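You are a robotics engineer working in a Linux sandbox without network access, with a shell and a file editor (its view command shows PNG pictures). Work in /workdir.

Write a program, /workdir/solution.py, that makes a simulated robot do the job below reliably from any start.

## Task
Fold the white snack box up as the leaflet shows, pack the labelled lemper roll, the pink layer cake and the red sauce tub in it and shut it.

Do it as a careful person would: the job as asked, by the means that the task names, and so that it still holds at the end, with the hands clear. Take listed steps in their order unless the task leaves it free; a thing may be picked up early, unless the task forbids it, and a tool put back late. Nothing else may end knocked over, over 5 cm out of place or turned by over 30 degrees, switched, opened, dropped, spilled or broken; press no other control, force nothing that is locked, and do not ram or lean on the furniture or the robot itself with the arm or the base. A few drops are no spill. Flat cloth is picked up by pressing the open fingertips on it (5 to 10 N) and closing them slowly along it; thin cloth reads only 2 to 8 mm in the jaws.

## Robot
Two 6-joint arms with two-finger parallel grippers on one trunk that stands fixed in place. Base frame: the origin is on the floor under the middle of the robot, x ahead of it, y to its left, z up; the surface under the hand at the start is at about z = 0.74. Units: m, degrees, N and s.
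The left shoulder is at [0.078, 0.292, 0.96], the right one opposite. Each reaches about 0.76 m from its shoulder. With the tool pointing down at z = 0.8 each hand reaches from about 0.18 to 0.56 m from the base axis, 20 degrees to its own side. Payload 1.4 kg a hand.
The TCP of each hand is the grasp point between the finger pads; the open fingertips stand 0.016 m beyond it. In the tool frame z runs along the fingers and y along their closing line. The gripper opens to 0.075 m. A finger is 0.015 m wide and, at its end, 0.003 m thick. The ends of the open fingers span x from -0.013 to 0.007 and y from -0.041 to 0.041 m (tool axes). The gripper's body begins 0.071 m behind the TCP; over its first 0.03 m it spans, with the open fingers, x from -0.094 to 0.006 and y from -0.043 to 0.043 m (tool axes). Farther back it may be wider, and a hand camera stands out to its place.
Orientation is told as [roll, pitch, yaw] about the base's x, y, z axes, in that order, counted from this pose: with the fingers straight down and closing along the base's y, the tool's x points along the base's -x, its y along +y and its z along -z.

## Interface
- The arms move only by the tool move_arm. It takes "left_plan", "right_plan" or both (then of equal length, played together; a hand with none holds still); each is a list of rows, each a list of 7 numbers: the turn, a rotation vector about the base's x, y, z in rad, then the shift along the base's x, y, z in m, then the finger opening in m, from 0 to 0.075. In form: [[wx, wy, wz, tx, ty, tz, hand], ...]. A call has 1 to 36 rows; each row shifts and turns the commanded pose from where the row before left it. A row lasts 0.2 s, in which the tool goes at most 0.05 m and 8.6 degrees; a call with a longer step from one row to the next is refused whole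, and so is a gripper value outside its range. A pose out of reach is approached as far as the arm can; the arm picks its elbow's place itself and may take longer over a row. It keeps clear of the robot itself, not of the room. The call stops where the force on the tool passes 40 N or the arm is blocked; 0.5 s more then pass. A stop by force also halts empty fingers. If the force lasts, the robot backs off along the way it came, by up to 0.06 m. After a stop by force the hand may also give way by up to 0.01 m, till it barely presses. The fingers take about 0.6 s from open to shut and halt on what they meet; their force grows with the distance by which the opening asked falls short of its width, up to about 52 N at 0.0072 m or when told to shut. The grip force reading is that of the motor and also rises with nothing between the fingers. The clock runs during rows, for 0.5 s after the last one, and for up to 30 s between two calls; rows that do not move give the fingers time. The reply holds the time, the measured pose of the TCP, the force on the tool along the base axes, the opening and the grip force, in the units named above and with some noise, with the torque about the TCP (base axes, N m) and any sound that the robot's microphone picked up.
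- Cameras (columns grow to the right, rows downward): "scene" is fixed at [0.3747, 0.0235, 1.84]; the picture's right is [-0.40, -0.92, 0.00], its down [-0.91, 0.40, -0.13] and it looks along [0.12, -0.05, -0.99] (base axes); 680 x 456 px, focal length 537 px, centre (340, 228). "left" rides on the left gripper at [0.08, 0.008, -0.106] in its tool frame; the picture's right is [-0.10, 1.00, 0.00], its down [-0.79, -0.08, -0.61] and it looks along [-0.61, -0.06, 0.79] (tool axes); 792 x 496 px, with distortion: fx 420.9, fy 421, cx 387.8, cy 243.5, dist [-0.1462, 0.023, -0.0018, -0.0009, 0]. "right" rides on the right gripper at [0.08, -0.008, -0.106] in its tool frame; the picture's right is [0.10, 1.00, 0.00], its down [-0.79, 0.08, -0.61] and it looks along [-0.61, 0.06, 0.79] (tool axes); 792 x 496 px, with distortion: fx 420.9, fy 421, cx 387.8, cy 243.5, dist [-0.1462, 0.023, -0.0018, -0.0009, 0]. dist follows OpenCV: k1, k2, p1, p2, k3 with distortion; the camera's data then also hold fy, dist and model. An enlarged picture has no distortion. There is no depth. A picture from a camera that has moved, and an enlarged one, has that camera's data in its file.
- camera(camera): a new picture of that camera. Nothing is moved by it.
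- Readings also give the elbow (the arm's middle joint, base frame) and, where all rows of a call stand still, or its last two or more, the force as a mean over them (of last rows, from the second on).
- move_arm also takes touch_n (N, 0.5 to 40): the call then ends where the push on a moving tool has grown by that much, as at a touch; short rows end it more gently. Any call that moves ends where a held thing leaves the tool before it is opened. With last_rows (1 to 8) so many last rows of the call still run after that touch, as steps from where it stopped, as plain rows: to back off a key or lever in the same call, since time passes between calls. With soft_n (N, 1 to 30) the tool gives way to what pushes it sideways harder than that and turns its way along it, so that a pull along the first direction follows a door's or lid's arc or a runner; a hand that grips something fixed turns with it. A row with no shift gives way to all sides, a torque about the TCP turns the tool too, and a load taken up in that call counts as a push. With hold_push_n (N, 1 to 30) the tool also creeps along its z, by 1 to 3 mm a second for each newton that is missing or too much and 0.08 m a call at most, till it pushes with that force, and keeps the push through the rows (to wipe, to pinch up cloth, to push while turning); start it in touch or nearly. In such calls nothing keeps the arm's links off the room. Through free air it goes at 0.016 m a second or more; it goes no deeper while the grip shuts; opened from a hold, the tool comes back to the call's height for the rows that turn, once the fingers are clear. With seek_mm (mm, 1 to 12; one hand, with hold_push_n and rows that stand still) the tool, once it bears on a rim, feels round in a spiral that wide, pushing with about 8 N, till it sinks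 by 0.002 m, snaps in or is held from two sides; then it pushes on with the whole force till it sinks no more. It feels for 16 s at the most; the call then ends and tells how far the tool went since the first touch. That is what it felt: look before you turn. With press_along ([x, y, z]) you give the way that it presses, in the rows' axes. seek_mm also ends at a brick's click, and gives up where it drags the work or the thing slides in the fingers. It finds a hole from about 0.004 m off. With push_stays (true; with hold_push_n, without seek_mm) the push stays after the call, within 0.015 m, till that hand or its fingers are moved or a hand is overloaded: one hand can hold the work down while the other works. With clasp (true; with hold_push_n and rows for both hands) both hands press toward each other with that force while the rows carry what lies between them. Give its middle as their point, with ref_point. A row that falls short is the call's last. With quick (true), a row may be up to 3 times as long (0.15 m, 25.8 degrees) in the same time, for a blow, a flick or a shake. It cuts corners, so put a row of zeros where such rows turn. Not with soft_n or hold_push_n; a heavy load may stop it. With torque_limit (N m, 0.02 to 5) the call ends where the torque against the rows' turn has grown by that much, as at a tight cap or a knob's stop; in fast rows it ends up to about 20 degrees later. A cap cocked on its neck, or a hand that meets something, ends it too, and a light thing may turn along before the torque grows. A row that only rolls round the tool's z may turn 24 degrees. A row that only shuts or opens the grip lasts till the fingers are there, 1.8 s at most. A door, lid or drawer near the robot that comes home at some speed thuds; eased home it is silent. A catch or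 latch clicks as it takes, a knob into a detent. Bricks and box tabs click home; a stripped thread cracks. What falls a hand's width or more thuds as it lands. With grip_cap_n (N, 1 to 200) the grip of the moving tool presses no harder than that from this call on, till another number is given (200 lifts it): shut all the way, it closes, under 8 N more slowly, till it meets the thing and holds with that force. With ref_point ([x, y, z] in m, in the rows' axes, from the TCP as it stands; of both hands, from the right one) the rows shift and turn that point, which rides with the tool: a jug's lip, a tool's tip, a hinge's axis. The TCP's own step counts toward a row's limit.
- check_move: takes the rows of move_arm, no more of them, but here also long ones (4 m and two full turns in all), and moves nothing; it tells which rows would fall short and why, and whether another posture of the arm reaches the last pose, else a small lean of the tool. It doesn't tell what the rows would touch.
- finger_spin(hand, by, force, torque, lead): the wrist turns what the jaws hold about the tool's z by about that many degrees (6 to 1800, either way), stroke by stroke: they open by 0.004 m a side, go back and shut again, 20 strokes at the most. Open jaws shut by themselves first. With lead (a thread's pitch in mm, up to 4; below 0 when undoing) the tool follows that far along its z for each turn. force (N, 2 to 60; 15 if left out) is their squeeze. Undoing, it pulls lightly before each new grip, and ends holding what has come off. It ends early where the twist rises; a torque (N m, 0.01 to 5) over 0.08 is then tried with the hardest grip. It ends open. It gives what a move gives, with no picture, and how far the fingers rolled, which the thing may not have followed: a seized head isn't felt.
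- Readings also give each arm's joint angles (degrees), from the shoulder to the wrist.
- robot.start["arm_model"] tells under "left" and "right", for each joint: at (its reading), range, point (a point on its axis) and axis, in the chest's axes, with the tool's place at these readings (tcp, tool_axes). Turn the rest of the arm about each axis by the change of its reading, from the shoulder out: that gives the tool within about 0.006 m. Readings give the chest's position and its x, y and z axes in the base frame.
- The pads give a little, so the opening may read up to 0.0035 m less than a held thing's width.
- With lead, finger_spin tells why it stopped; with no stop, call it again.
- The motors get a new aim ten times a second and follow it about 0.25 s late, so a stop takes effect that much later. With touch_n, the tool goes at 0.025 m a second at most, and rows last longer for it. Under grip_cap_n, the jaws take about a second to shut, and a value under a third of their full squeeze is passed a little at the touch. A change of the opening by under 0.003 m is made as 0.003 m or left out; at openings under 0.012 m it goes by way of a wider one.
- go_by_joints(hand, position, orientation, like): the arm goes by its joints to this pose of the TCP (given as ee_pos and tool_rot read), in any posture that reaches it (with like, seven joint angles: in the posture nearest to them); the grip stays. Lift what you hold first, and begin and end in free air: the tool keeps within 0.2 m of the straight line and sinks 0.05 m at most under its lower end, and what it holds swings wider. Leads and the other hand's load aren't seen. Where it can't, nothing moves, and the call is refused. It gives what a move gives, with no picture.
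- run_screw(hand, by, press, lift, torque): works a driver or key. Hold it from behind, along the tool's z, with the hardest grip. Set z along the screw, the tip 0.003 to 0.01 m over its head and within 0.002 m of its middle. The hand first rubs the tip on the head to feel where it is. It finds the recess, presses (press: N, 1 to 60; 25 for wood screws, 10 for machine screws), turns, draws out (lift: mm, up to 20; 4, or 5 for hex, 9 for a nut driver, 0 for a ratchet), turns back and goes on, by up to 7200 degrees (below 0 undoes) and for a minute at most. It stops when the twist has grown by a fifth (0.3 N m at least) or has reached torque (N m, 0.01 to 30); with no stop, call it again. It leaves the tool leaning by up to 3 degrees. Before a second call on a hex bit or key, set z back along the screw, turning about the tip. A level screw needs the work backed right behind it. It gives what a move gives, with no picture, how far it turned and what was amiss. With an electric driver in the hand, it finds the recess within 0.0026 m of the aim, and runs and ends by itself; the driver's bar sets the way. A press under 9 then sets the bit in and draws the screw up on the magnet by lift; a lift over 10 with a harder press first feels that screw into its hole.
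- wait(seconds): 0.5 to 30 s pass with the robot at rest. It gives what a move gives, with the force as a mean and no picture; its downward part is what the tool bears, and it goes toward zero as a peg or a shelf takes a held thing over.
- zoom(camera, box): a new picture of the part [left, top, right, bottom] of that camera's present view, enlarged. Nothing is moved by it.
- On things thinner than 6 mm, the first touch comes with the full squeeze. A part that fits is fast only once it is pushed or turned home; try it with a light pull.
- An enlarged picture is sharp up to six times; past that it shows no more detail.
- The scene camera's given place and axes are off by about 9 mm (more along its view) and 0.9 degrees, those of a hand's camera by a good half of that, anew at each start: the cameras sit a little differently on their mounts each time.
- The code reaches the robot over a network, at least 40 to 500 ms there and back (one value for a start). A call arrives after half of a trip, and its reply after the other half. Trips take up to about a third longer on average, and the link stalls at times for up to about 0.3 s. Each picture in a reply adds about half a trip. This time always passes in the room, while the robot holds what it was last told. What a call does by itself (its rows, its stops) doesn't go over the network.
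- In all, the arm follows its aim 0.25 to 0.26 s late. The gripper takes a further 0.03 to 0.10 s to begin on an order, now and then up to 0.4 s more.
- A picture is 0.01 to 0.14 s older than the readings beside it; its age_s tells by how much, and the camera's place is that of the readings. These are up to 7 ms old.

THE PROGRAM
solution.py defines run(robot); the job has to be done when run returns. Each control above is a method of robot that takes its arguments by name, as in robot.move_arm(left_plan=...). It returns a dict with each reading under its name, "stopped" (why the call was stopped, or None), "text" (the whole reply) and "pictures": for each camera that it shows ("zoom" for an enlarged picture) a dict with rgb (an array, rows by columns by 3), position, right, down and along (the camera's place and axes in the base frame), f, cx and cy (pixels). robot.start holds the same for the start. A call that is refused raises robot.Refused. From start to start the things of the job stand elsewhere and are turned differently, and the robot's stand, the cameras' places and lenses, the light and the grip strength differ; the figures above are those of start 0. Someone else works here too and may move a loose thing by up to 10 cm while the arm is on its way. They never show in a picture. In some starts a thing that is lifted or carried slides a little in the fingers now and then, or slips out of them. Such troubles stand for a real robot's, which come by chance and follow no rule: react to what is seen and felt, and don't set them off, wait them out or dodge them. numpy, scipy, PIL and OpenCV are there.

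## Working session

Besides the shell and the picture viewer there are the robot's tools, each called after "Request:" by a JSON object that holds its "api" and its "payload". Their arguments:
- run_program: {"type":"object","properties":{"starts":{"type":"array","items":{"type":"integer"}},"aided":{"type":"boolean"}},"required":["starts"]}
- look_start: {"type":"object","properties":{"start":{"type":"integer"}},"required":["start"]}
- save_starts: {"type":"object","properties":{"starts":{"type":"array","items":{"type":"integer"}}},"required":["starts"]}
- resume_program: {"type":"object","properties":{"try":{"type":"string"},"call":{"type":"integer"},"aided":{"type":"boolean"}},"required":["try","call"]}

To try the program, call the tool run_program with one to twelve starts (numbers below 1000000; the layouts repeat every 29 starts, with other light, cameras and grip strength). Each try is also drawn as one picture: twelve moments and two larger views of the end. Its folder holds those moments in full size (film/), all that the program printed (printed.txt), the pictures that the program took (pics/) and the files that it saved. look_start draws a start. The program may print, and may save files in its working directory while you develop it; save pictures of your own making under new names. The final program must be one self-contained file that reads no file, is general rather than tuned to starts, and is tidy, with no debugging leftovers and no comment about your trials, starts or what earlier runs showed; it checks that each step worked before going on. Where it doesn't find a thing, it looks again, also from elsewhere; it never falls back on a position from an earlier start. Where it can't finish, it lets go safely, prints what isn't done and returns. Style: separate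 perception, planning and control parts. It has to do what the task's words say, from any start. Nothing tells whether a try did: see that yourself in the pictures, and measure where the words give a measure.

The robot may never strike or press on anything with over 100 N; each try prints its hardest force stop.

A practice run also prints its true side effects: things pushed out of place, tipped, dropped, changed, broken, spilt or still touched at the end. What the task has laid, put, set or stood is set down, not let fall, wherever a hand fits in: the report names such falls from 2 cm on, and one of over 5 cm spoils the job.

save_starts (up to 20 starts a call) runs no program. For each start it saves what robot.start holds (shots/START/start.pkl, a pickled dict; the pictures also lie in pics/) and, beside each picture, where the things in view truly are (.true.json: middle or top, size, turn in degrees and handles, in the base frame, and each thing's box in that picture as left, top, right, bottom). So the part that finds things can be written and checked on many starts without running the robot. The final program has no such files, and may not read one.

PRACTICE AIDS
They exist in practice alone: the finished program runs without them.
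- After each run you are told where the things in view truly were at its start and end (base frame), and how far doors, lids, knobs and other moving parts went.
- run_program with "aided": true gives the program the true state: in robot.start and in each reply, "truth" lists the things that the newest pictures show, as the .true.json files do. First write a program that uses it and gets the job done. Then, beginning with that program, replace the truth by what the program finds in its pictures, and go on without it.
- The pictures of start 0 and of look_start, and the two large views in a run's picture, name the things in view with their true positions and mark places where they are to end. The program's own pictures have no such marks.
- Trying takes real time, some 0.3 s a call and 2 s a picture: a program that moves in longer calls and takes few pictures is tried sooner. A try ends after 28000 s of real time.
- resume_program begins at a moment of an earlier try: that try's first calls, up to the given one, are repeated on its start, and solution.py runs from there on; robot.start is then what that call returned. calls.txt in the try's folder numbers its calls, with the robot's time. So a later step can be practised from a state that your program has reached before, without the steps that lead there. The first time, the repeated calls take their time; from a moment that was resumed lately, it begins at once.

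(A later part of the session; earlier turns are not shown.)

```bash
cd /workdir; for s in 69 73 75; do echo "######## $s"; sed -n '/^== 13/,$p' runs/094_start$s/log.txt | grep -v -E "^(MARK|Trying|!!)" | cut -c1-200 | tail -n +8 | head -34; done
```

```text
######## 69
[79s 0.76 w221]#285 looked box d(-8,14,1) | lid=-1.5?
#286 snacks [0.59]  tub at [460 -44] err(-14,-8,0) z3 tilt0 roll at [455  56] err(-14,-10,-4) z3 tilt0 cake at [461   7] err(-15,-7,-5) z3 tilt0 open [74.9, 74.9]
== 14 bend the tuck flap
[80s 0.76 w221]#287 looked box d(-8,14,1) | 
[81s 0.76 w221]#288 looked box d(-8,14,1) | 
[82s 0.76 w214][83s 0.76 w201]#294 looked l(-93,-11,55)F(-0,-1,-9)o9 box d(-9,13,1) | i-=90.1
#298 flap turned l(-91,-13,55)F(-0,-1,-10)o9 r(49,29,198)F(-1,4,1)o2 box d(-9,13,1) | flap=75.4
#299 flap pushed l(-93,-12,55)F(-0,-1,-10)o9 r(49,14,171)F(-1,4,-6)o31 box d(-9,13,1) | lid=6.5 flap=117.9
[84s 0.52 w199]#301 measured flap 79.5 true flap=64.0 l(-92,-11,54)F(-0,-1,-10)o9 r(91,-27,218)F(-2,2,-1)o30 box d(-9,14,1) | back=89.7 lid=1.1 flap=64.0
== 15 bend the right wing
[85s 0.67 w196]#302 looked l(-92,-10,54)F(-0,-1,-10)o9 r(91,-27,218)F(-2,2,-1)o30 box d(-8,14,1) | 
      est/true flap 76/64
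#305 wing pushed l(-92,-11,54)F(-0,-0,-10)o9 r(64,45,112)F(-3,1,0)o39 box d(-9,14,1) | lid=-4.5 w+=138.6
#306 wing squeezed l(-93,-11,54)F(-0,-0,-10)o9 r(57,61,112)F(-2,1,-1)o6 box d(-9,14,1) | lid=0.1 w+=172.0
[86r 0.69 w149]#308 measured w+ 90.9 true w+=90.9 l(-93,-11,54)F(-0,-0,-10)o9 r(139,20,143)F(1,0,1)o63 box d(-10,14,1) | w+=90.9
== 16 bend the left wing
[87s 0.67 w223]#313 looked l(-96,-64,102)F(0,2,-2)o20 r(91,-14,49)F(1,-1,-9)o9 box d(-8,13,1) | i+=92.1 r-=89.0
#315 wing pushed l(-64,54,118)F(2,-1,-0)o42 r(90,-16,49)F(1,1,-10)o9 box d(-9,5,4) | lid=5.5 o+=90.2 w-=23.0
#316 wing squeezed l(-56,65,114)F(2,0,-1)o0 r(90,-16,49)F(1,1,-10)o9 box d(-9,5,4) | lid=2.7
[88l 0.15 w145 REJECTED]#318 measured w- 26.0 true w-=20.7 l(-141,24,144)F(0,1,1)o64 r(88,-17,49)F(1,2,-11)o9 box d(-11,-0,7) | back=91.1 w-=20.7
#318 setback: a panel has sprung back to 26 degrees l(-141,24,144)F(0,1,1)o64 r(88,-17,49)F(1,2,-11)o9 box d(-11,-0,7) | 
[89s 0.65 w232]#321 looked r(91,-10,49)F(1,2,-10)o9 box d(-7,16,1) | lid=1.6 flap=62.9
      est/true flap 72/63
#323 wing pushed l(-60,50,121)F(1,0,-0)o42 r(92,-9,49)F(1,1,-10)o9 box d(-3,24,-2) | lid=-0.6 w-=18.3
#324 wing squeezed l(-58,70,122)F(4,-0,-3)o3 r(95,-9,49)F(1,1,-11)o9 box d(-1,23,-2) | lid=1.5 w-=3.1
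[90l 0.25 w168 REJECTED]#326 measured w- 100. true w-=19.3 l(-141,23,145)F(1,1,-0)o63 r(95,-9,49)F(1,1,-11)o9 box d(-1,23,-2) | w-=19.3
== 17 shut the lid
[91s 0.69 w230]#327 looked l(-148,10,145)F(1,1,-0)o63 r(89,-11,49)F(1,2,-11)o9 box d(-8,16,1) | 
      est/true w- 98/19
[92l 0.59 w42]#329 looked l(-45,20,233)F(2,1,-1)o68 r(89,-11,49)F(1,2,-11)o9 box d(-8,16,1) | 
      est/true w- 98/19
#330 astride l(-38,41,146)F(1,-1,-3)o42 r(89,-11,49)F(1,1,-10)o9 box d(-8,16,1) | lid=0.6 flap=46.4
#333 lid 54 l(-22,-6,132)F(2,1,-8)o38 box d(23,-4,9) | lid=19.8 flap=43.3 o+=89.6? r+=87.2?
#334 lid 62 l(-17,-9,129)F(3,2,-10)o38 box d(29,-2,10) | lid=23.4
######## 73
[78s 0.71 w278]#280 looked box d(-12,-1,1) | lid=-1.5?
#281 snacks [0.68]  tub at [446 -41] err(1,-11,0) z3 tilt0 roll at [442  58] err(1,-15,-3) z3 tilt0 cake at [448  10] err(-0,-14,-1) z3 tilt0 open [75.0, 75.0]
== 14 bend the tuck flap
[79s 0.71 w276]#282 looked box d(-12,-0,1) | 
[80s 0.71 w276]#283 looked box d(-12,-0,1) | 
[81s 0.71 w259][82s 0.75 w267]#289 looked l(-92,-10,54)F(-1,-4,-8)o9 box d(-12,-1,2) | i-=90.7
#293 flap turned l(-94,-9,54)F(-1,-4,-7)o9 r(47,27,198)F(-1,3,1)o2 box d(-12,-1,2) | lid=-0.3 flap=75.5
#294 flap pushed l(-93,-10,55)F(-1,-2,-8)o9 r(57,4,137)F(-1,2,-2)o30 box d(-12,-1,2) | lid=-1.1
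[83s 0.74 w281]#296 measured flap 62.2 true flap=59.7 l(-93,-9,55)F(-1,-2,-8)o9 r(89,-27,217)F(0,-0,0)o30 box d(-12,0,2) | back=89.7 flap=59.7
== 15 bend the right wing
[84s 0.76 w279]#297 looked l(-92,-9,55)F(-1,-2,-8)o9 r(89,-28,217)F(0,-0,0)o30 box d(-12,-0,1) | 
#300 wing pushed l(-92,-10,54)F(-1,-2,-9)o9 r(61,44,115)F(-2,1,-0)o41 box d(-12,-1,1) | lid=-4.7 w+=140.5
#301 wing squeezed l(-92,-10,54)F(-1,-2,-9)o9 r(55,59,113)F(-2,1,-1)o7 box d(-12,-1,1) | lid=1.0 w+=172.0
[85r 0.73 w149]#303 measured w+ 90.9 true w+=91.9 l(-93,-10,54)F(-1,-2,-9)o9 r(139,23,143)F(1,-0,1)o63 box d(-13,-1,1) | w+=91.9
== 16 bend the left wing
[86s 0.75 w259]#308 looked l(-95,-60,100)F(-1,-3,3)o20 r(92,-11,53)F(0,0,-10)o9 box d(-12,-0,1) | i+=90.1 r-=88.8
#310 wing pushed l(-60,58,117)F(0,-2,1)o42 r(89,-13,52)F(1,2,-11)o9 box d(-13,-7,4) | lid=7.5 w-=23.1
#311 wing squeezed l(-53,67,116)F(1,-0,-1)o0 r(90,-13,52)F(1,2,-11)o9 box d(-13,-7,4) | lid=4.0 flap=59.0 w-=25.9
[87l 0.12 w175 REJECTED]#313 measured w- 111. true w-=21.9 l(-137,26,143)F(-2,-1,1)o63 r(88,-14,52)F(1,2,-11)o9 box d(-16,-12,7) | back=91.1 w-=21.9
== 17 shut the lid
[88s 0.30 w240 REJECTED][89s 0.72 w76][90s 0.70 w232]#317 looked r(92,-4,52)F(1,2,-12)o9 box d(-12,8,1) | lid=1.5
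[91l 0.33 w35 REJECTED]#319 looked l(-42,30,238)F(1,-0,-0)o67 r(92,-4,52)F(1,2,-12)o9 box d(-12,9,1) | 
      est/true w- 111/22
#320 astride l(-37,48,144)F(0,-2,-1)o42 r(93,-4,52)F(1,2,-12)o9 box d(-12,10,-0) | lid=0.6 flap=44.5
  NOTE 321 stopped in row 7 (left hand): the held thing left the tool; the commanded pose is now the measured one
#325 lid 54 l(-17,-8,133)F(2,1,-8)o37 box d(25,-16,11) | lid=20.1 flap=41.4 r+=89.3?
#326 lid 62 l(-13,-11,129)F(3,2,-10)o38 box d(29,-16,11) | lid=23.7
#327 lid 70 l(-9,-10,128)F(4,4,-13)o38 box d(31,-14,11) | lid=24.8 flap=43.1
#328 lid 78 l(-5,-7,126)F(5,5,-16)o39 box d(35,-10,11) | lid=26.9 flap=43.7
#329 lid 86 l(1,-2,125)F(6,6,-17)o39 box d(38,-2,11) | back=90.3 lid=29.5
#330 lid 94 l(7,6,123)F(6,5,-17)o40 box d(44,6,10) | lid=31.9 w-=19.1
#331 lid 102 l(15,11,120)F(5,4,-17)o40 box d(50,14,9) | lid=34.5 w-=15.4
  NOTE 332 stopped in row 12 (left hand): the arm was blocked (hand on something outside); the commanded pose is now the measured one
#332 setback: stopped in row 12 (left hand): the arm was blocked (hand on something outside); the commanded pose is now the measured one l(-4,33,111)F(0,0,0)o62 box d(47,-5,10) | back=91.0 lid=16.9 fl
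######## 75
[77s 0.76 w272]#301 looked box d(7,5,-1) | lid=-1.5?
#302 snacks [0.68]  tub at [444 -56] err(-5,7,0) z3 tilt0 cake at [445   0] err(-8,2,5) z3 tilt0 open [74.9, 74.9]
== 14 bend the tuck flap
[78s 0.75 w269]#303 looked box d(7,5,-1) | 
[79s 0.75 w272]#304 looked box d(7,5,-1) | 
[80s 0.74 w262][81s 0.78 w235]#310 looked l(-89,-12,50)F(-1,-3,-8)o9 box d(7,5,-1) | i-=91.7
#314 flap turned l(-90,-12,50)F(-1,-3,-8)o9 r(48,28,198)F(-1,4,0)o2 box d(7,5,-1) | flap=75.8
#315 flap pushed l(-90,-12,50)F(-1,-3,-8)o9 r(58,3,131)F(1,-1,-1)o30 box d(7,5,-1) | 
[82s 0.77 w240]#317 measured flap 63.6 true flap=60.0 l(-89,-12,50)F(-1,-3,-8)o9 r(90,-26,218)F(1,-1,0)o30 box d(7,6,-1) | back=89.4 flap=60.0
== 15 bend the right wing
[83s 0.77 w238]#318 looked l(-89,-12,50)F(-1,-3,-8)o9 r(90,-25,218)F(1,-1,0)o30 box d(7,6,-1) | 
#321 wing pushed l(-86,-14,49)F(-1,-1,-9)o9 r(63,55,118)F(-2,-1,0)o39 box d(10,-2,-4) | lid=6.5 w+=24.4
#322 wing squeezed l(-86,-14,49)F(-1,-1,-9)o9 r(55,65,115)F(-1,-0,-1)o0 box d(10,-2,-4) | lid=3.0 flap=59.4 w+=27.4
[84r 0.16 w139 REJECTED]#324 measured w+ 118. true w+=24.3 l(-84,-14,49)F(-1,-1,-9)o9 r(139,24,144)F(1,0,1)o63 box d(13,-8,-7) | back=91.1 w+=24.3
== 16 bend the left wing
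[85s 0.45 w256]#329 looked l(-97,-53,97)F(-0,-3,3)o20 r(91,7,53)F(-0,0,-11)o9 box d(6,7,-2) | i+=90.6 r-=87.8
      est/true w+ 123/24
#331 wing pushed l(-59,53,118)F(-0,-2,0)o42 r(89,6,52)F(-0,1,-11)o9 box d(4,-4,4) | lid=9.0 flap=58.8 o+=90.4 w-=4.8
#332 wing squeezed l(-54,65,113)F(0,-1,-0)o0 r(89,6,52)F(-0,1,-11)o9 box d(4,-4,4) | w-=6.2
[86l 0.17 w128 REJECTED]#334 measured w- 22.0 true w-=3.5 l(-138,24,140)F(-2,-1,2)o63 r(86,5,52)F(0,1,-11)o9 box d(2,-8,6) | lid=4.8 w-=3.5
#334 setback: a panel has sprung back to 22 degrees l(-138,24,140)F(-2,-1,2)o63 r(86,5,52)F(0,1,-11)o9 box d(2,-8,6) | 
[87s 0.50 w253]#337 looked r(93,10,52)F(0,1,-11)o9 box d(8,4,0) | lid=1.4 w-=0.9?
      est/true w+ 124/24
#339 wing pushed l(-59,44,112)F(0,0,1)o42 r(92,10,52)F(0,1,-11)o9 box d(7,8,-2) | lid=-3.2 w-=140.2
#340 wing squeezed l(-52,61,112)F(-0,-0,-0)o7 r(93,10,52)F(0,1,-11)o9 box d(8,8,-2) | lid=0.8 w-=172.0
[88l 0.58 w155]#342 measured w- 89.9 true w-=90.3 l(-137,18,138)F(-3,-0,2)o64 r(93,9,52)F(0,1,-11)o9 box d(9,8,-1) | back=90.0 w-=90.3
== 17 shut the lid
[89s 0.63 w248]#343 looked l(-139,11,138)F(-3,-0,2)o64 r(92,4,52)F(0,1,-11)o9 box d(7,2,-1) | 
      est/true w+ 125/24
[90l 0.53 w38]#345 looked l(-40,26,233)F(-1,0,1)o68 r(92,4,52)F(0,1,-11)o9 box d(7,2,-1) | lid=-0.9
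      est/true w+ 125/24
#346 astride l(-16,32,176)F(1,1,-9)o40 r(93,5,52)F(0,0,-10)o9 box d(7,2,-1) | lid=4.3 flap=101.6
[91l 0.63 w31]#349 looked l(-39,27,231)F(-2,-0,2)o68 r(93,5,52)F(0,0,-10)o9 box d(7,2,-1) | lid=2.1 flap=60.0
      est/true w+ 125/24
```

```bash
cd /workdir; echo "### 74"; sed -n '/^== 2/,$p' runs/094_start74/log.txt | grep -v -E "^(MARK|Trying|!!)" | cut -c1-220 | head -14; echo "### 70"; sed -n '/^== 7/,$p' runs/094_start70/log.txt | grep -v -E "^(MARK|Trying|!!)" | cut -c1-240 | head -30; echo "### 75"; grep -E "gripped|set down" runs/094_start75/log.txt | cut -c1-200; cat runs/094_start75/printed.txt | tail -3; ls runs/094_start75 | grep -v -E "fit|pkl"
```

```text
### 74
== 2 raise the front and back walls
[43s 0.78 w368]#127 looked box d(-3,-7,-1) | 
[44s 0.75 w310][45r 0.83 w179]#133 edge l(-30,86,4)F(0,-0,-20)o75 r(-35,-126,0)F(0,5,-2)o29 box d(-4,-9,-1) | 
#135 raised l(-30,87,4)F(0,-2,-20)o75 r(-32,-8,161)F(-0,1,-2)o29 box d(-4,-6,-1) tilt15 | back=15.1 o+=2.0 be-=1.3 o-=2.3
[46r 0.62 w167]#138 tilt 15.021701084187892 l(-30,87,5)F(0,-0,-21)o75 r(18,-118,101)F(-0,0,-0)o50 box d(-4,-5,-1) tilt15 | 
#142 pinched r(39,-39,90)F(-0,0,1)o2 box d(-4,8,-1) tilt40 | front=5.2 back=38.8 o+=0.8 o-=0.7
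#144 overfolded r(-50,38,45)F(0,-0,-1)o2 box d(-109,57,25) tilt16 | front=123.2 back=22.9
#147 front bent r(37,-71,15)F(0,-1,-3)o2 box d(-21,-39,16) | front=118.2 back=22.0
#148 turned r(-57,-110,16)F(-0,-0,0)o2 box d(-20,-55,-67) | front=75.3 back=19.5 o+=0.2 o-=0.0
[47s 0.26 w344 REJECTED][48s 0.29 w157 REJECTED][49r 0.29 w158 REJECTED][50s 0.16 w113 REJECTED][51l 0.19 w247 REJECTED][52r 0.19 w308 REJECTED]!! find_box:1948 < look_at_box:1955 < raise_walls:2228
#159 setback: the box is not to be seen l(-224,-1,211)F(0,0,-1)o75 r(45,-134,210)F(-0,0,0)o75 box d(-4,-18,-8) tilt19 | front=67.1
[53s 0.26 w344 REJECTED][54s 0.29 w157 REJECTED][55l 0.11 w157 REJECTED][56r 0.30 w157 REJECTED][57s 0.10 w110 REJECTED][58l 0.19 w243 REJECTED][59r 0.19 w313 REJECTED]!! find_box:1948 < look_at_box:1955 < raise_walls:21
#172 setback: the box is not to be seen l(-224,-1,209)F(-0,0,1)o75 r(42,-136,211)F(0,0,-1)o75 box d(-4,-18,-8) tilt19 | 
[60s 0.26 w344 REJECTED][61s 0.30 w157 REJECTED][62r 0.29 w165 REJECTED][63s 0.16 w114 REJECTED][64l 0.20 w243 REJECTED][65r 0.19 w313 REJECTED]!! find_box:1948 < look_at_box:1955 < raise_walls:2194
### 70
== 7 set the back wall upright
[56s 0.81 w261]#187 looked l(-105,-45,96)F(-0,-0,1)o0 r(53,-61,39)F(-2,0,-11)o2 box d(3,5,-1) | 
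[57s 0.80 w324]MARK 7 call 190 t=346
== 8 roll the first side wall in
[58s 0.80 w326]#191 looked l(-173,127,104)F(0,0,-0)o0 r(52,-61,39)F(-2,0,-11)o2 box d(3,5,-1) | back=80.4 w-=1.5
#193 tilted l(-256,4,18)F(-0,0,0)o0 r(59,-62,47)F(-1,0,-0)o2 box d(4,4,-1) tilt7 | front=87.6 back=79.7 o+=6.7
#196 laid over l(-40,1,74)F(-1,0,-4)o72 r(53,-61,38)F(-2,0,-11)o2 box d(5,6,-1) | front=88.8 back=78.8 o+=0.7 be-=88.3 o-=84.9 r-=73.1 i-=21.7
#198 tucked l(-87,28,18)F(-0,1,1)o18 r(53,-60,38)F(-2,0,-11)o2 box d(7,8,-2) | back=80.3 fe-=89.5 be-=89.5 o-=89.6 r-=55.6 i-=113.8
#199 shut 25 l(-92,29,18)F(-0,1,0)o9 r(53,-60,38)F(-2,0,-11)o2 box d(7,8,-2) | back=81.5 o-=90.4 r-=58.2 i-=121.3
#202 press l(-90,-35,67)F(-1,2,-27)o12 r(53,-59,38)F(-2,0,-11)o2 box d(7,9,-2) | back=82.9 o-=89.8 r-=69.4 i-=107.3
  NOTE 204 heard: click, click
#204 press l(-90,-35,65)F(-2,1,-25)o12 r(53,-59,38)F(-2,0,-11)o2 box d(7,9,-2) | back=86.3 r-=85.1 i-=94.9
#206 press l(-91,-35,65)F(-1,1,-25)o13 r(53,-59,38)F(-2,0,-11)o2 box d(7,9,-2) | back=87.7 r-=89.8 i-=90.0
#207 clicks 2 l(-93,-35,66)F(-1,2,-8)o9 r(53,-59,39)F(-2,0,-11)o2 box d(7,9,-2) | 
== 9 roll the second side wall in
[59s 0.85 w165]#209 looked l(-95,-42,66)F(-1,1,-8)o9 r(88,-68,95)F(0,0,1)o20 box d(3,4,-0) | 
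#211 tilted l(-108,-38,66)F(0,1,0)o9 r(256,6,24)F(-1,0,-1)o0 box d(-3,11,-0) tilt7 | 
#214 laid over l(-102,-39,66)F(1,0,-8)o9 r(45,1,73)F(-0,0,-4)o72 box d(-8,12,2) | be+=88.7 o+=82.0 r+=86.7 i+=11.6
#215 setback: the finger missed the edge of a side wall l(-102,-39,66)F(1,0,-8)o9 r(45,1,73)F(-0,0,-4)o72 box d(-8,12,2) | 
[60s 0.63 w369]#218 looked l(-92,-44,66)F(1,0,-8)o9 box d(3,4,-0) | be+=85.9 o+=44.5 r+=44.9? i+=1.2?
      est/true o+ 0/44
#220 tilted l(-100,-43,66)F(1,0,1)o9 r(256,6,22)F(-1,0,-1)o0 box d(5,3,-1) tilt6 | 
#223 laid over l(-91,-44,66)F(0,0,-8)o9 r(52,-8,61)F(-0,0,-2)o72 box d(5,3,-1) | o+=42.4 r+=44.0
#224 setback: the finger missed the edge of a side wall l(-91,-44,66)F(0,0,-8)o9 r(52,-8,61)F(-0,0,-2)o72 box d(5,3,-1) | 
[61s 0.63 w470]#229 looked box d(3,4,-1) | r-=88.8
      est/true o+ 0/42, r+ 0/44
[62s 0.62 w470]#230 looked box d(3,4,-1) | 
      est/true o+ 0/42, r+ 0/44
[63s 0.62 w431][64s 0.62 w401]#236 looked l(-90,-12,53)F(-0,-2,-9)o9 box d(3,3,-1) | i-=91.8
#238 tilted l(-99,-15,52)F(0,0,-0)o9 r(255,5,24)F(-1,0,-1)o0 box d(3,1,-1) tilt7 | 
### 75
#35 gripped roll at [680  51] err(-8,13,2) z0 tilt0 open [33.8, 74.9]
#37 set down roll at [602 319] err(70,-255,-13) z0 tilt1 open [33.8, 74.9]
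#49 gripped cake at [430  71] err(-7,6,1) z0 tilt0 open [27.4, 74.9]
#51 set down cake at [375 277] err(48,-200,-88) z0 tilt1 open [25.9, 74.9]
#246 gripped roll at [603 319] err(-17,12,1) z0 tilt2 open [32.8, 74.9]
[67s 0.74 w272][68s 0.81 w181]#252 set down roll at [442  43] err(144,288,-3) z4 tilt4 open [32.8, 74.9]
#269 gripped cake at [375 278] err(-12,6,1) z0 tilt1 open [25.9, 74.9]
[71s 0.75 w273][72s 0.80 w195]#275 set down cake at [443  -7] err(-80,291,47) z3 tilt0 open [25.2, 74.9]
#292 gripped  tub at [ 404 -546] err(3,3,0) z0 tilt0 open [74.9, 45.0]
[75s 0.74 w221][76s 0.81 w174]#298 set down  tub at [443 -55] err(-36,-488,0) z3 tilt1 roll at [443  44] err(-3,0,59) z3 tilt0 cake at [443  -7] err(-6,9,1) z3 tilt0 open [74.9, 45.4]
FAILED in 17 shut the lid at call 431: Setback('the box is not to be seen') | setbacks 6 | lid=11.9? flap=48.6
calls.txt
film
film.png
log.txt
map.png
pics
printed.txt
solution.py
```

```bash
cd /workdir; wc -l src/*.py
```

```text
   156 src/a_math.py
   242 src/b_model.py
   514 src/c_vision.py
   675 src/d_plan.py
   151 src/e_control.py
    94 src/f_senses.py
   610 src/g_job.py
  2442 total
```

```bash
cd /workdir; cat src/e_control.py src/f_senses.py
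```

```text
# ----------------------------------------------------------------------------
# Control
# ----------------------------------------------------------------------------
class Stopped(Setback):
    """The robot ended a move early."""


class Arms:
    """Moves the soft arms: a force is made by commanding a pose beyond the one that the hand is to have."""

    def __init__(self, robot, estimate):
        self.robot, self.estimate, self.reading = robot, estimate, robot.start
        self.command, self.aim, self.clicks = {}, {}, 0
        self.adrift = set(HANDS)
        for hand in HANDS:
            self.anchor(hand, self.reading[hand + '_opening'])

    def joints(self, hand):
        return inverse(hand, np.array(self.reading[hand + '_ee_pos']), from_rpy(self.reading[hand + '_tool_rot']))

    def opening(self, hand):
        return self.reading[hand + '_opening']

    def anchor(self, hand, opening):
        """Takes the pose of a hand that touches nothing as its command."""
        q = self.joints(hand)
        self.command[hand] = q
        self.aim[hand] = aim_of(hand, q + self.estimate.joint_error(hand, q), opening)

    def spring_torques(self, hand):
        return JOINT_STIFFNESS * (self.command[hand] - self.joints(hand))

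    def actual(self, hand):
        """The present aim with the place, axes and force that the hand truly has."""
        q, aim, torques = self.joints(hand), self.aim[hand], self.spring_torques(hand)
        p, R, joints, axes = arm_links(hand, q + self.estimate.joint_error(hand, q) - JOINT_GIVE * torques)
        point = p + R @ aim.offset
        trust = vec(1, 1, 1, 4, 4, 4)
        force = np.linalg.lstsq(np.cross(axes, point - joints) * trust[:, None], torques * trust, rcond=None)[0]
        return aim.but(point=point, axes=R, force=force)

    def command_for(self, hand, aim):
        """The joint angles to ask for; an aim just beyond the arm's range is approached as far as may be."""
        close = []
        for near in drawn_in(hand, aim):
            q = near.joints(hand)
            if q is not None:
                q = near.command(hand, q) - self.estimate.joint_error(hand, q)
            if joint_margin(q) > 0:
                return q
            close += [q] if joint_margin(q) > -6 else []
        if not close:
            raise Setback('a pose is out of reach of the %s hand' % hand)
        return np.clip(close[0], JOINT_RANGE[:, 0] + 0.005, JOINT_RANGE[:, 1] - 0.005)

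    def follow(self, paths, pace=0.012, **options):
        """Leads hands through their lists of aims in step, by at most `pace` metres of command a row."""
        count = max(len(path) for path in paths.values())
        stations = {hand: [self.aim[hand]] + path + path[-1:] * (count - len(path)) for hand, path in paths.items()}
        steps = {hand: [] for hand in paths}
        for i in range(count):
            ends = {hand: (steps[hand][-1][1] if steps[hand] else self.command[hand],
                           self.command_for(hand, stations[hand][i + 1])) for hand in paths}
            rows = max(self.rows_between(hand, *ends[hand], pace) for hand in paths)
            for hand in paths:
                a, b = stations[hand][i:i + 2]
                slack = ends[hand][0] - self.command_for(hand, a)
                for share in np.linspace(0, 1, rows + 1)[1:]:
                    aim = a.towards(b, share)
                    steps[hand].append((aim, self.command_for(hand, aim) + slack * (1 - share)))
        self.play(steps, **options)

    def swing(self, paths, pace=0.04):
        """Takes hands through their lists of aims in free air, straight by the joints."""
        count = max(len(path) for path in paths.values())
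        steps = {hand: [(self.aim[hand], self.command[hand])] for hand in paths}
        for i in range(count):
            aims = {hand: path[min(i, len(path) - 1)] for hand, path in paths.items()}
            ends = {hand: (steps[hand][-1][1], self.command_for(hand, aims[hand])) for hand in paths}
            rows = max(self.rows_between(hand, *ends[hand], pace) for hand in paths)
            for hand, (a, b) in ends.items():
                steps[hand] += [(aims[hand], a + (b - a) * share) for share in np.linspace(0, 1, rows + 1)[1:]]
        self.play({hand: way[1:] for hand, way in steps.items()})

    @staticmethod
    def rows_between(hand, a, b, pace):
        poses = [forward(hand, a + (b - a) * share) for share in np.linspace(0, 1, 7)]
        shift = max(np.linalg.norm(v[0] - u[0]) for u, v in zip(poses, poses[1:]))
        twist = max(np.linalg.norm(log_rot(v[1] @ u[1].T)) for u, v in zip(poses, poses[1:]))
        return int(np.ceil(6 * max(shift / pace, np.degrees(twist) / min(7.0, 500 * pace), 0.01)))

    def play(self, steps, holding=False, **options):
        """Sends lists of (aim, commanded joints) to the robot, a row each. Unless `holding`, card may leave the fingers.
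        Any stop makes the measured poses the commands of both hands."""
        done, lapses = 0, 0
        while done < max(map(len, steps.values())):
            ways = {hand: way[done:done + 36] for hand, way in steps.items()}
            self.ask(self.robot.move_arm, **{hand + '_plan': self.rows(hand, way) for hand, way in ways.items()}, **options)
            for hand, way in ways.items():
                self.aim[hand], self.command[hand] = way[-1]
            self.clicks += self.reading['text'].count('click')
            stop = self.reading['stopped']
            if stop:
                idle = {hand: [(self.aim[hand], self.command[hand])] * max(map(len, steps.values())) for hand in HANDS}
                self.command, self.adrift = {hand: self.joints(hand) for hand in HANDS}, set(HANDS)
                if holding or 'left the tool' not in stop or lapses > 5:
                    raise Stopped(stop)
                row = done + int(re.search(r'row (\d+)', stop).group(1)) - 1
                steps, done, lapses = self.rejoined({**idle, **steps}, row), 0, lapses + 1
            elif 'out of reach' in self.reading['text']:
                self.adrift.update(steps)
                raise Setback('a pose was out of reach')
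            else:
                done += 36

    def rows(self, hand, way):
        poses = [forward(hand, q) for q in [self.command[hand]] + [q for _, q in way]]
        return [[float(v) for v in (*log_rot(b[1] @ a[1].T), *(b[0] - a[0]), aim.opening)]
                for a, b, (aim, _) in zip(poses, poses[1:], way)]

    def ask(self, control, **arguments):
        try:
            self.reading = control(**arguments)
        except self.robot.Refused as refusal:
            raise Setback('the robot refused a move (%s)' % refusal)

    def wait(self, seconds):
        self.ask(self.robot.wait, seconds=seconds)

    def escape(self, hand, opening):
        """Opens the fingers and lifts the hand straight up, wherever it is."""
        rows = [[0, 0, 0, 0, 0, rise, opening] for rise in [0] * 3 + [0.02] * 6]
        self.ask(self.robot.move_arm, **{hand + '_plan': rows})
        self.anchor(hand, opening)
        self.adrift.add(hand)

    def rejoined(self, steps, row):
        """The steps from a row on, after rows that lead there from the present commands."""
        count = max(self.rows_between(hand, self.command[hand], way[row][1], 0.02) for hand, way in steps.items())
        return {hand: [(way[row][0], self.command[hand] + (way[row][1] - self.command[hand]) * k / count)
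                       for k in range(1, count)] + way[row:] for hand, way in steps.items()}

    def realign(self, hand):
        """A stop leaves the robot's command known only roughly; a move to an absolute pose in free air mends that."""
        if hand in self.adrift:
            position, axes = forward(hand, self.command[hand])
            self.ask(self.robot.go_by_joints, hand=hand, position=position.tolist(), orientation=to_rpy(axes).tolist(),
                     like=self.reading[hand + '_joint angles'])
            self.adrift.discard(hand)


# ----------------------------------------------------------------------------
# Looking
# ----------------------------------------------------------------------------
NEAR_SEARCH = WIDE_SEARCH[1:]
FINE_SEARCH = ((8, (4, 3, 2)), WIDE_SEARCH[-1])


class Eyes:
    """Takes pictures and feeds them to the estimate."""

    def __init__(self, robot, arms):
        self.robot, self.arms, self.estimate = robot, arms, arms.estimate
        self.scene = self.wrap(robot.start['pictures']['scene'], 'scene')
        self.white, self.tabletop = {}, Tabletop()

    def wrap(self, picture, camera):
        view = View(picture, camera, {h: self.arms.joints(h) for h in HANDS}, {h: self.arms.opening(h) for h in HANDS})
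        self.estimate.aim_view(view)
        return view

    def view(self, camera):
        return self.wrap(self.robot.camera(camera=camera)['pictures'][camera], camera)

    def close_up(self, points):
        """An enlarged picture from the scene camera that takes in the points."""
        self.estimate.aim_view(self.scene)
        pixels, size = self.scene.project(points)[0], self.scene.size
        half = size * np.clip(((np.ptp(pixels, axis=0) + 24) / size).max(), 0.17, 1.0) / 2
        middle = np.clip((pixels.min(0) + pixels.max(0)) / 2, half, size - half)
        box = [int(v) for v in (*(middle - half), *(middle + half))]
        return self.wrap(self.robot.zoom(camera='scene', box=box)['pictures']['zoom'], 'scene')

    def box_view(self):
        return self.close_up(carton_points(self.estimate.carton()))

    def refine(self, view, search=NEAR_SEARCH, least=0.55):
        hidden = self.estimate.robot_cover(view)
        fit = self.estimate.fit_carton(view, hidden, self.estimate.x, search)
        if fit is None or fit.score < least:
            return None
        self.estimate.accept(fit)
        if view.camera not in self.white and fit.weight.sum() > 40:
            self.white[view.camera] = card_colour(view, hidden, self.estimate.carton())
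        return fit

    def search_box(self, view, twists, least=0.55):
        """Looks for the box all over a view, turned by any of the twists."""
        found, score = find_carton(view, self.estimate.robot_cover(view), self.estimate.carton(), twists)
        if score < 0.25:
            return None
        known = self.estimate.x.copy(), self.estimate.cov.copy()
        self.estimate.expect_place(found.centre, found.yaw, 0.02, 4)
        fit = self.refine(view, FINE_SEARCH if view.camera == 'scene' else WIDE_SEARCH, least)
        if fit is None:
            self.estimate.x, self.estimate.cov = known
        return fit

    def measure_bend(self, view, crease, low, high):
        """Finds a crease's angle within a range; None where the view doesn't show it."""
        angles = np.arange(low, high + 0.1, 1.0)
        evidence = self.estimate.scan_bend(view, self.estimate.robot_cover(view), crease, angles)
        if evidence.max() < 2:
            return None
        self.estimate.expect_bend(crease, angles[evidence.argmax()], 3)
        self.refine(view, least=0.45)
        return self.estimate.carton().bends[crease]

    def measure_by_outline(self, view, crease, low, high):
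        """Finds a crease's angle within a range from the carton's outline against the table."""
        angles = np.arange(high, low - 0.1, -2.0)
        return angles[self.estimate.scan_outline(view, self.tints(view), self.estimate.robot_cover(view), crease, angles).argmax()]

    def shows_card(self, corners):
        """Whether mostly card is seen within a patch of the table that should be bare."""
        view = self.close_up(corners)
        patch = view.cover([corners]) & ~self.estimate.robot_cover(view)
        return self.tints(view)['pale'][patch].sum() > 0.6 * patch.sum() + 50

    def tints(self, view):
        return tint_masks(view, self.white.get(view.camera, self.white['scene']))

    def map_table(self, views):
        for view in views:
            hidden = self.estimate.robot_cover(view)
            self.tabletop.add(view, self.tints(view), hidden)
        self.tabletop.conclude(self.estimate.carton())

    def spot(self, view, snack, in_place=False):
        """A snack as a view shows it, and how well it fits."""
        hidden = self.estimate.robot_cover(view)
        card = view.cover(self.estimate.carton().pieces(), 2)
        return find_snack(view, self.tints(view), hidden, card, snack, self.tabletop, in_place)
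```

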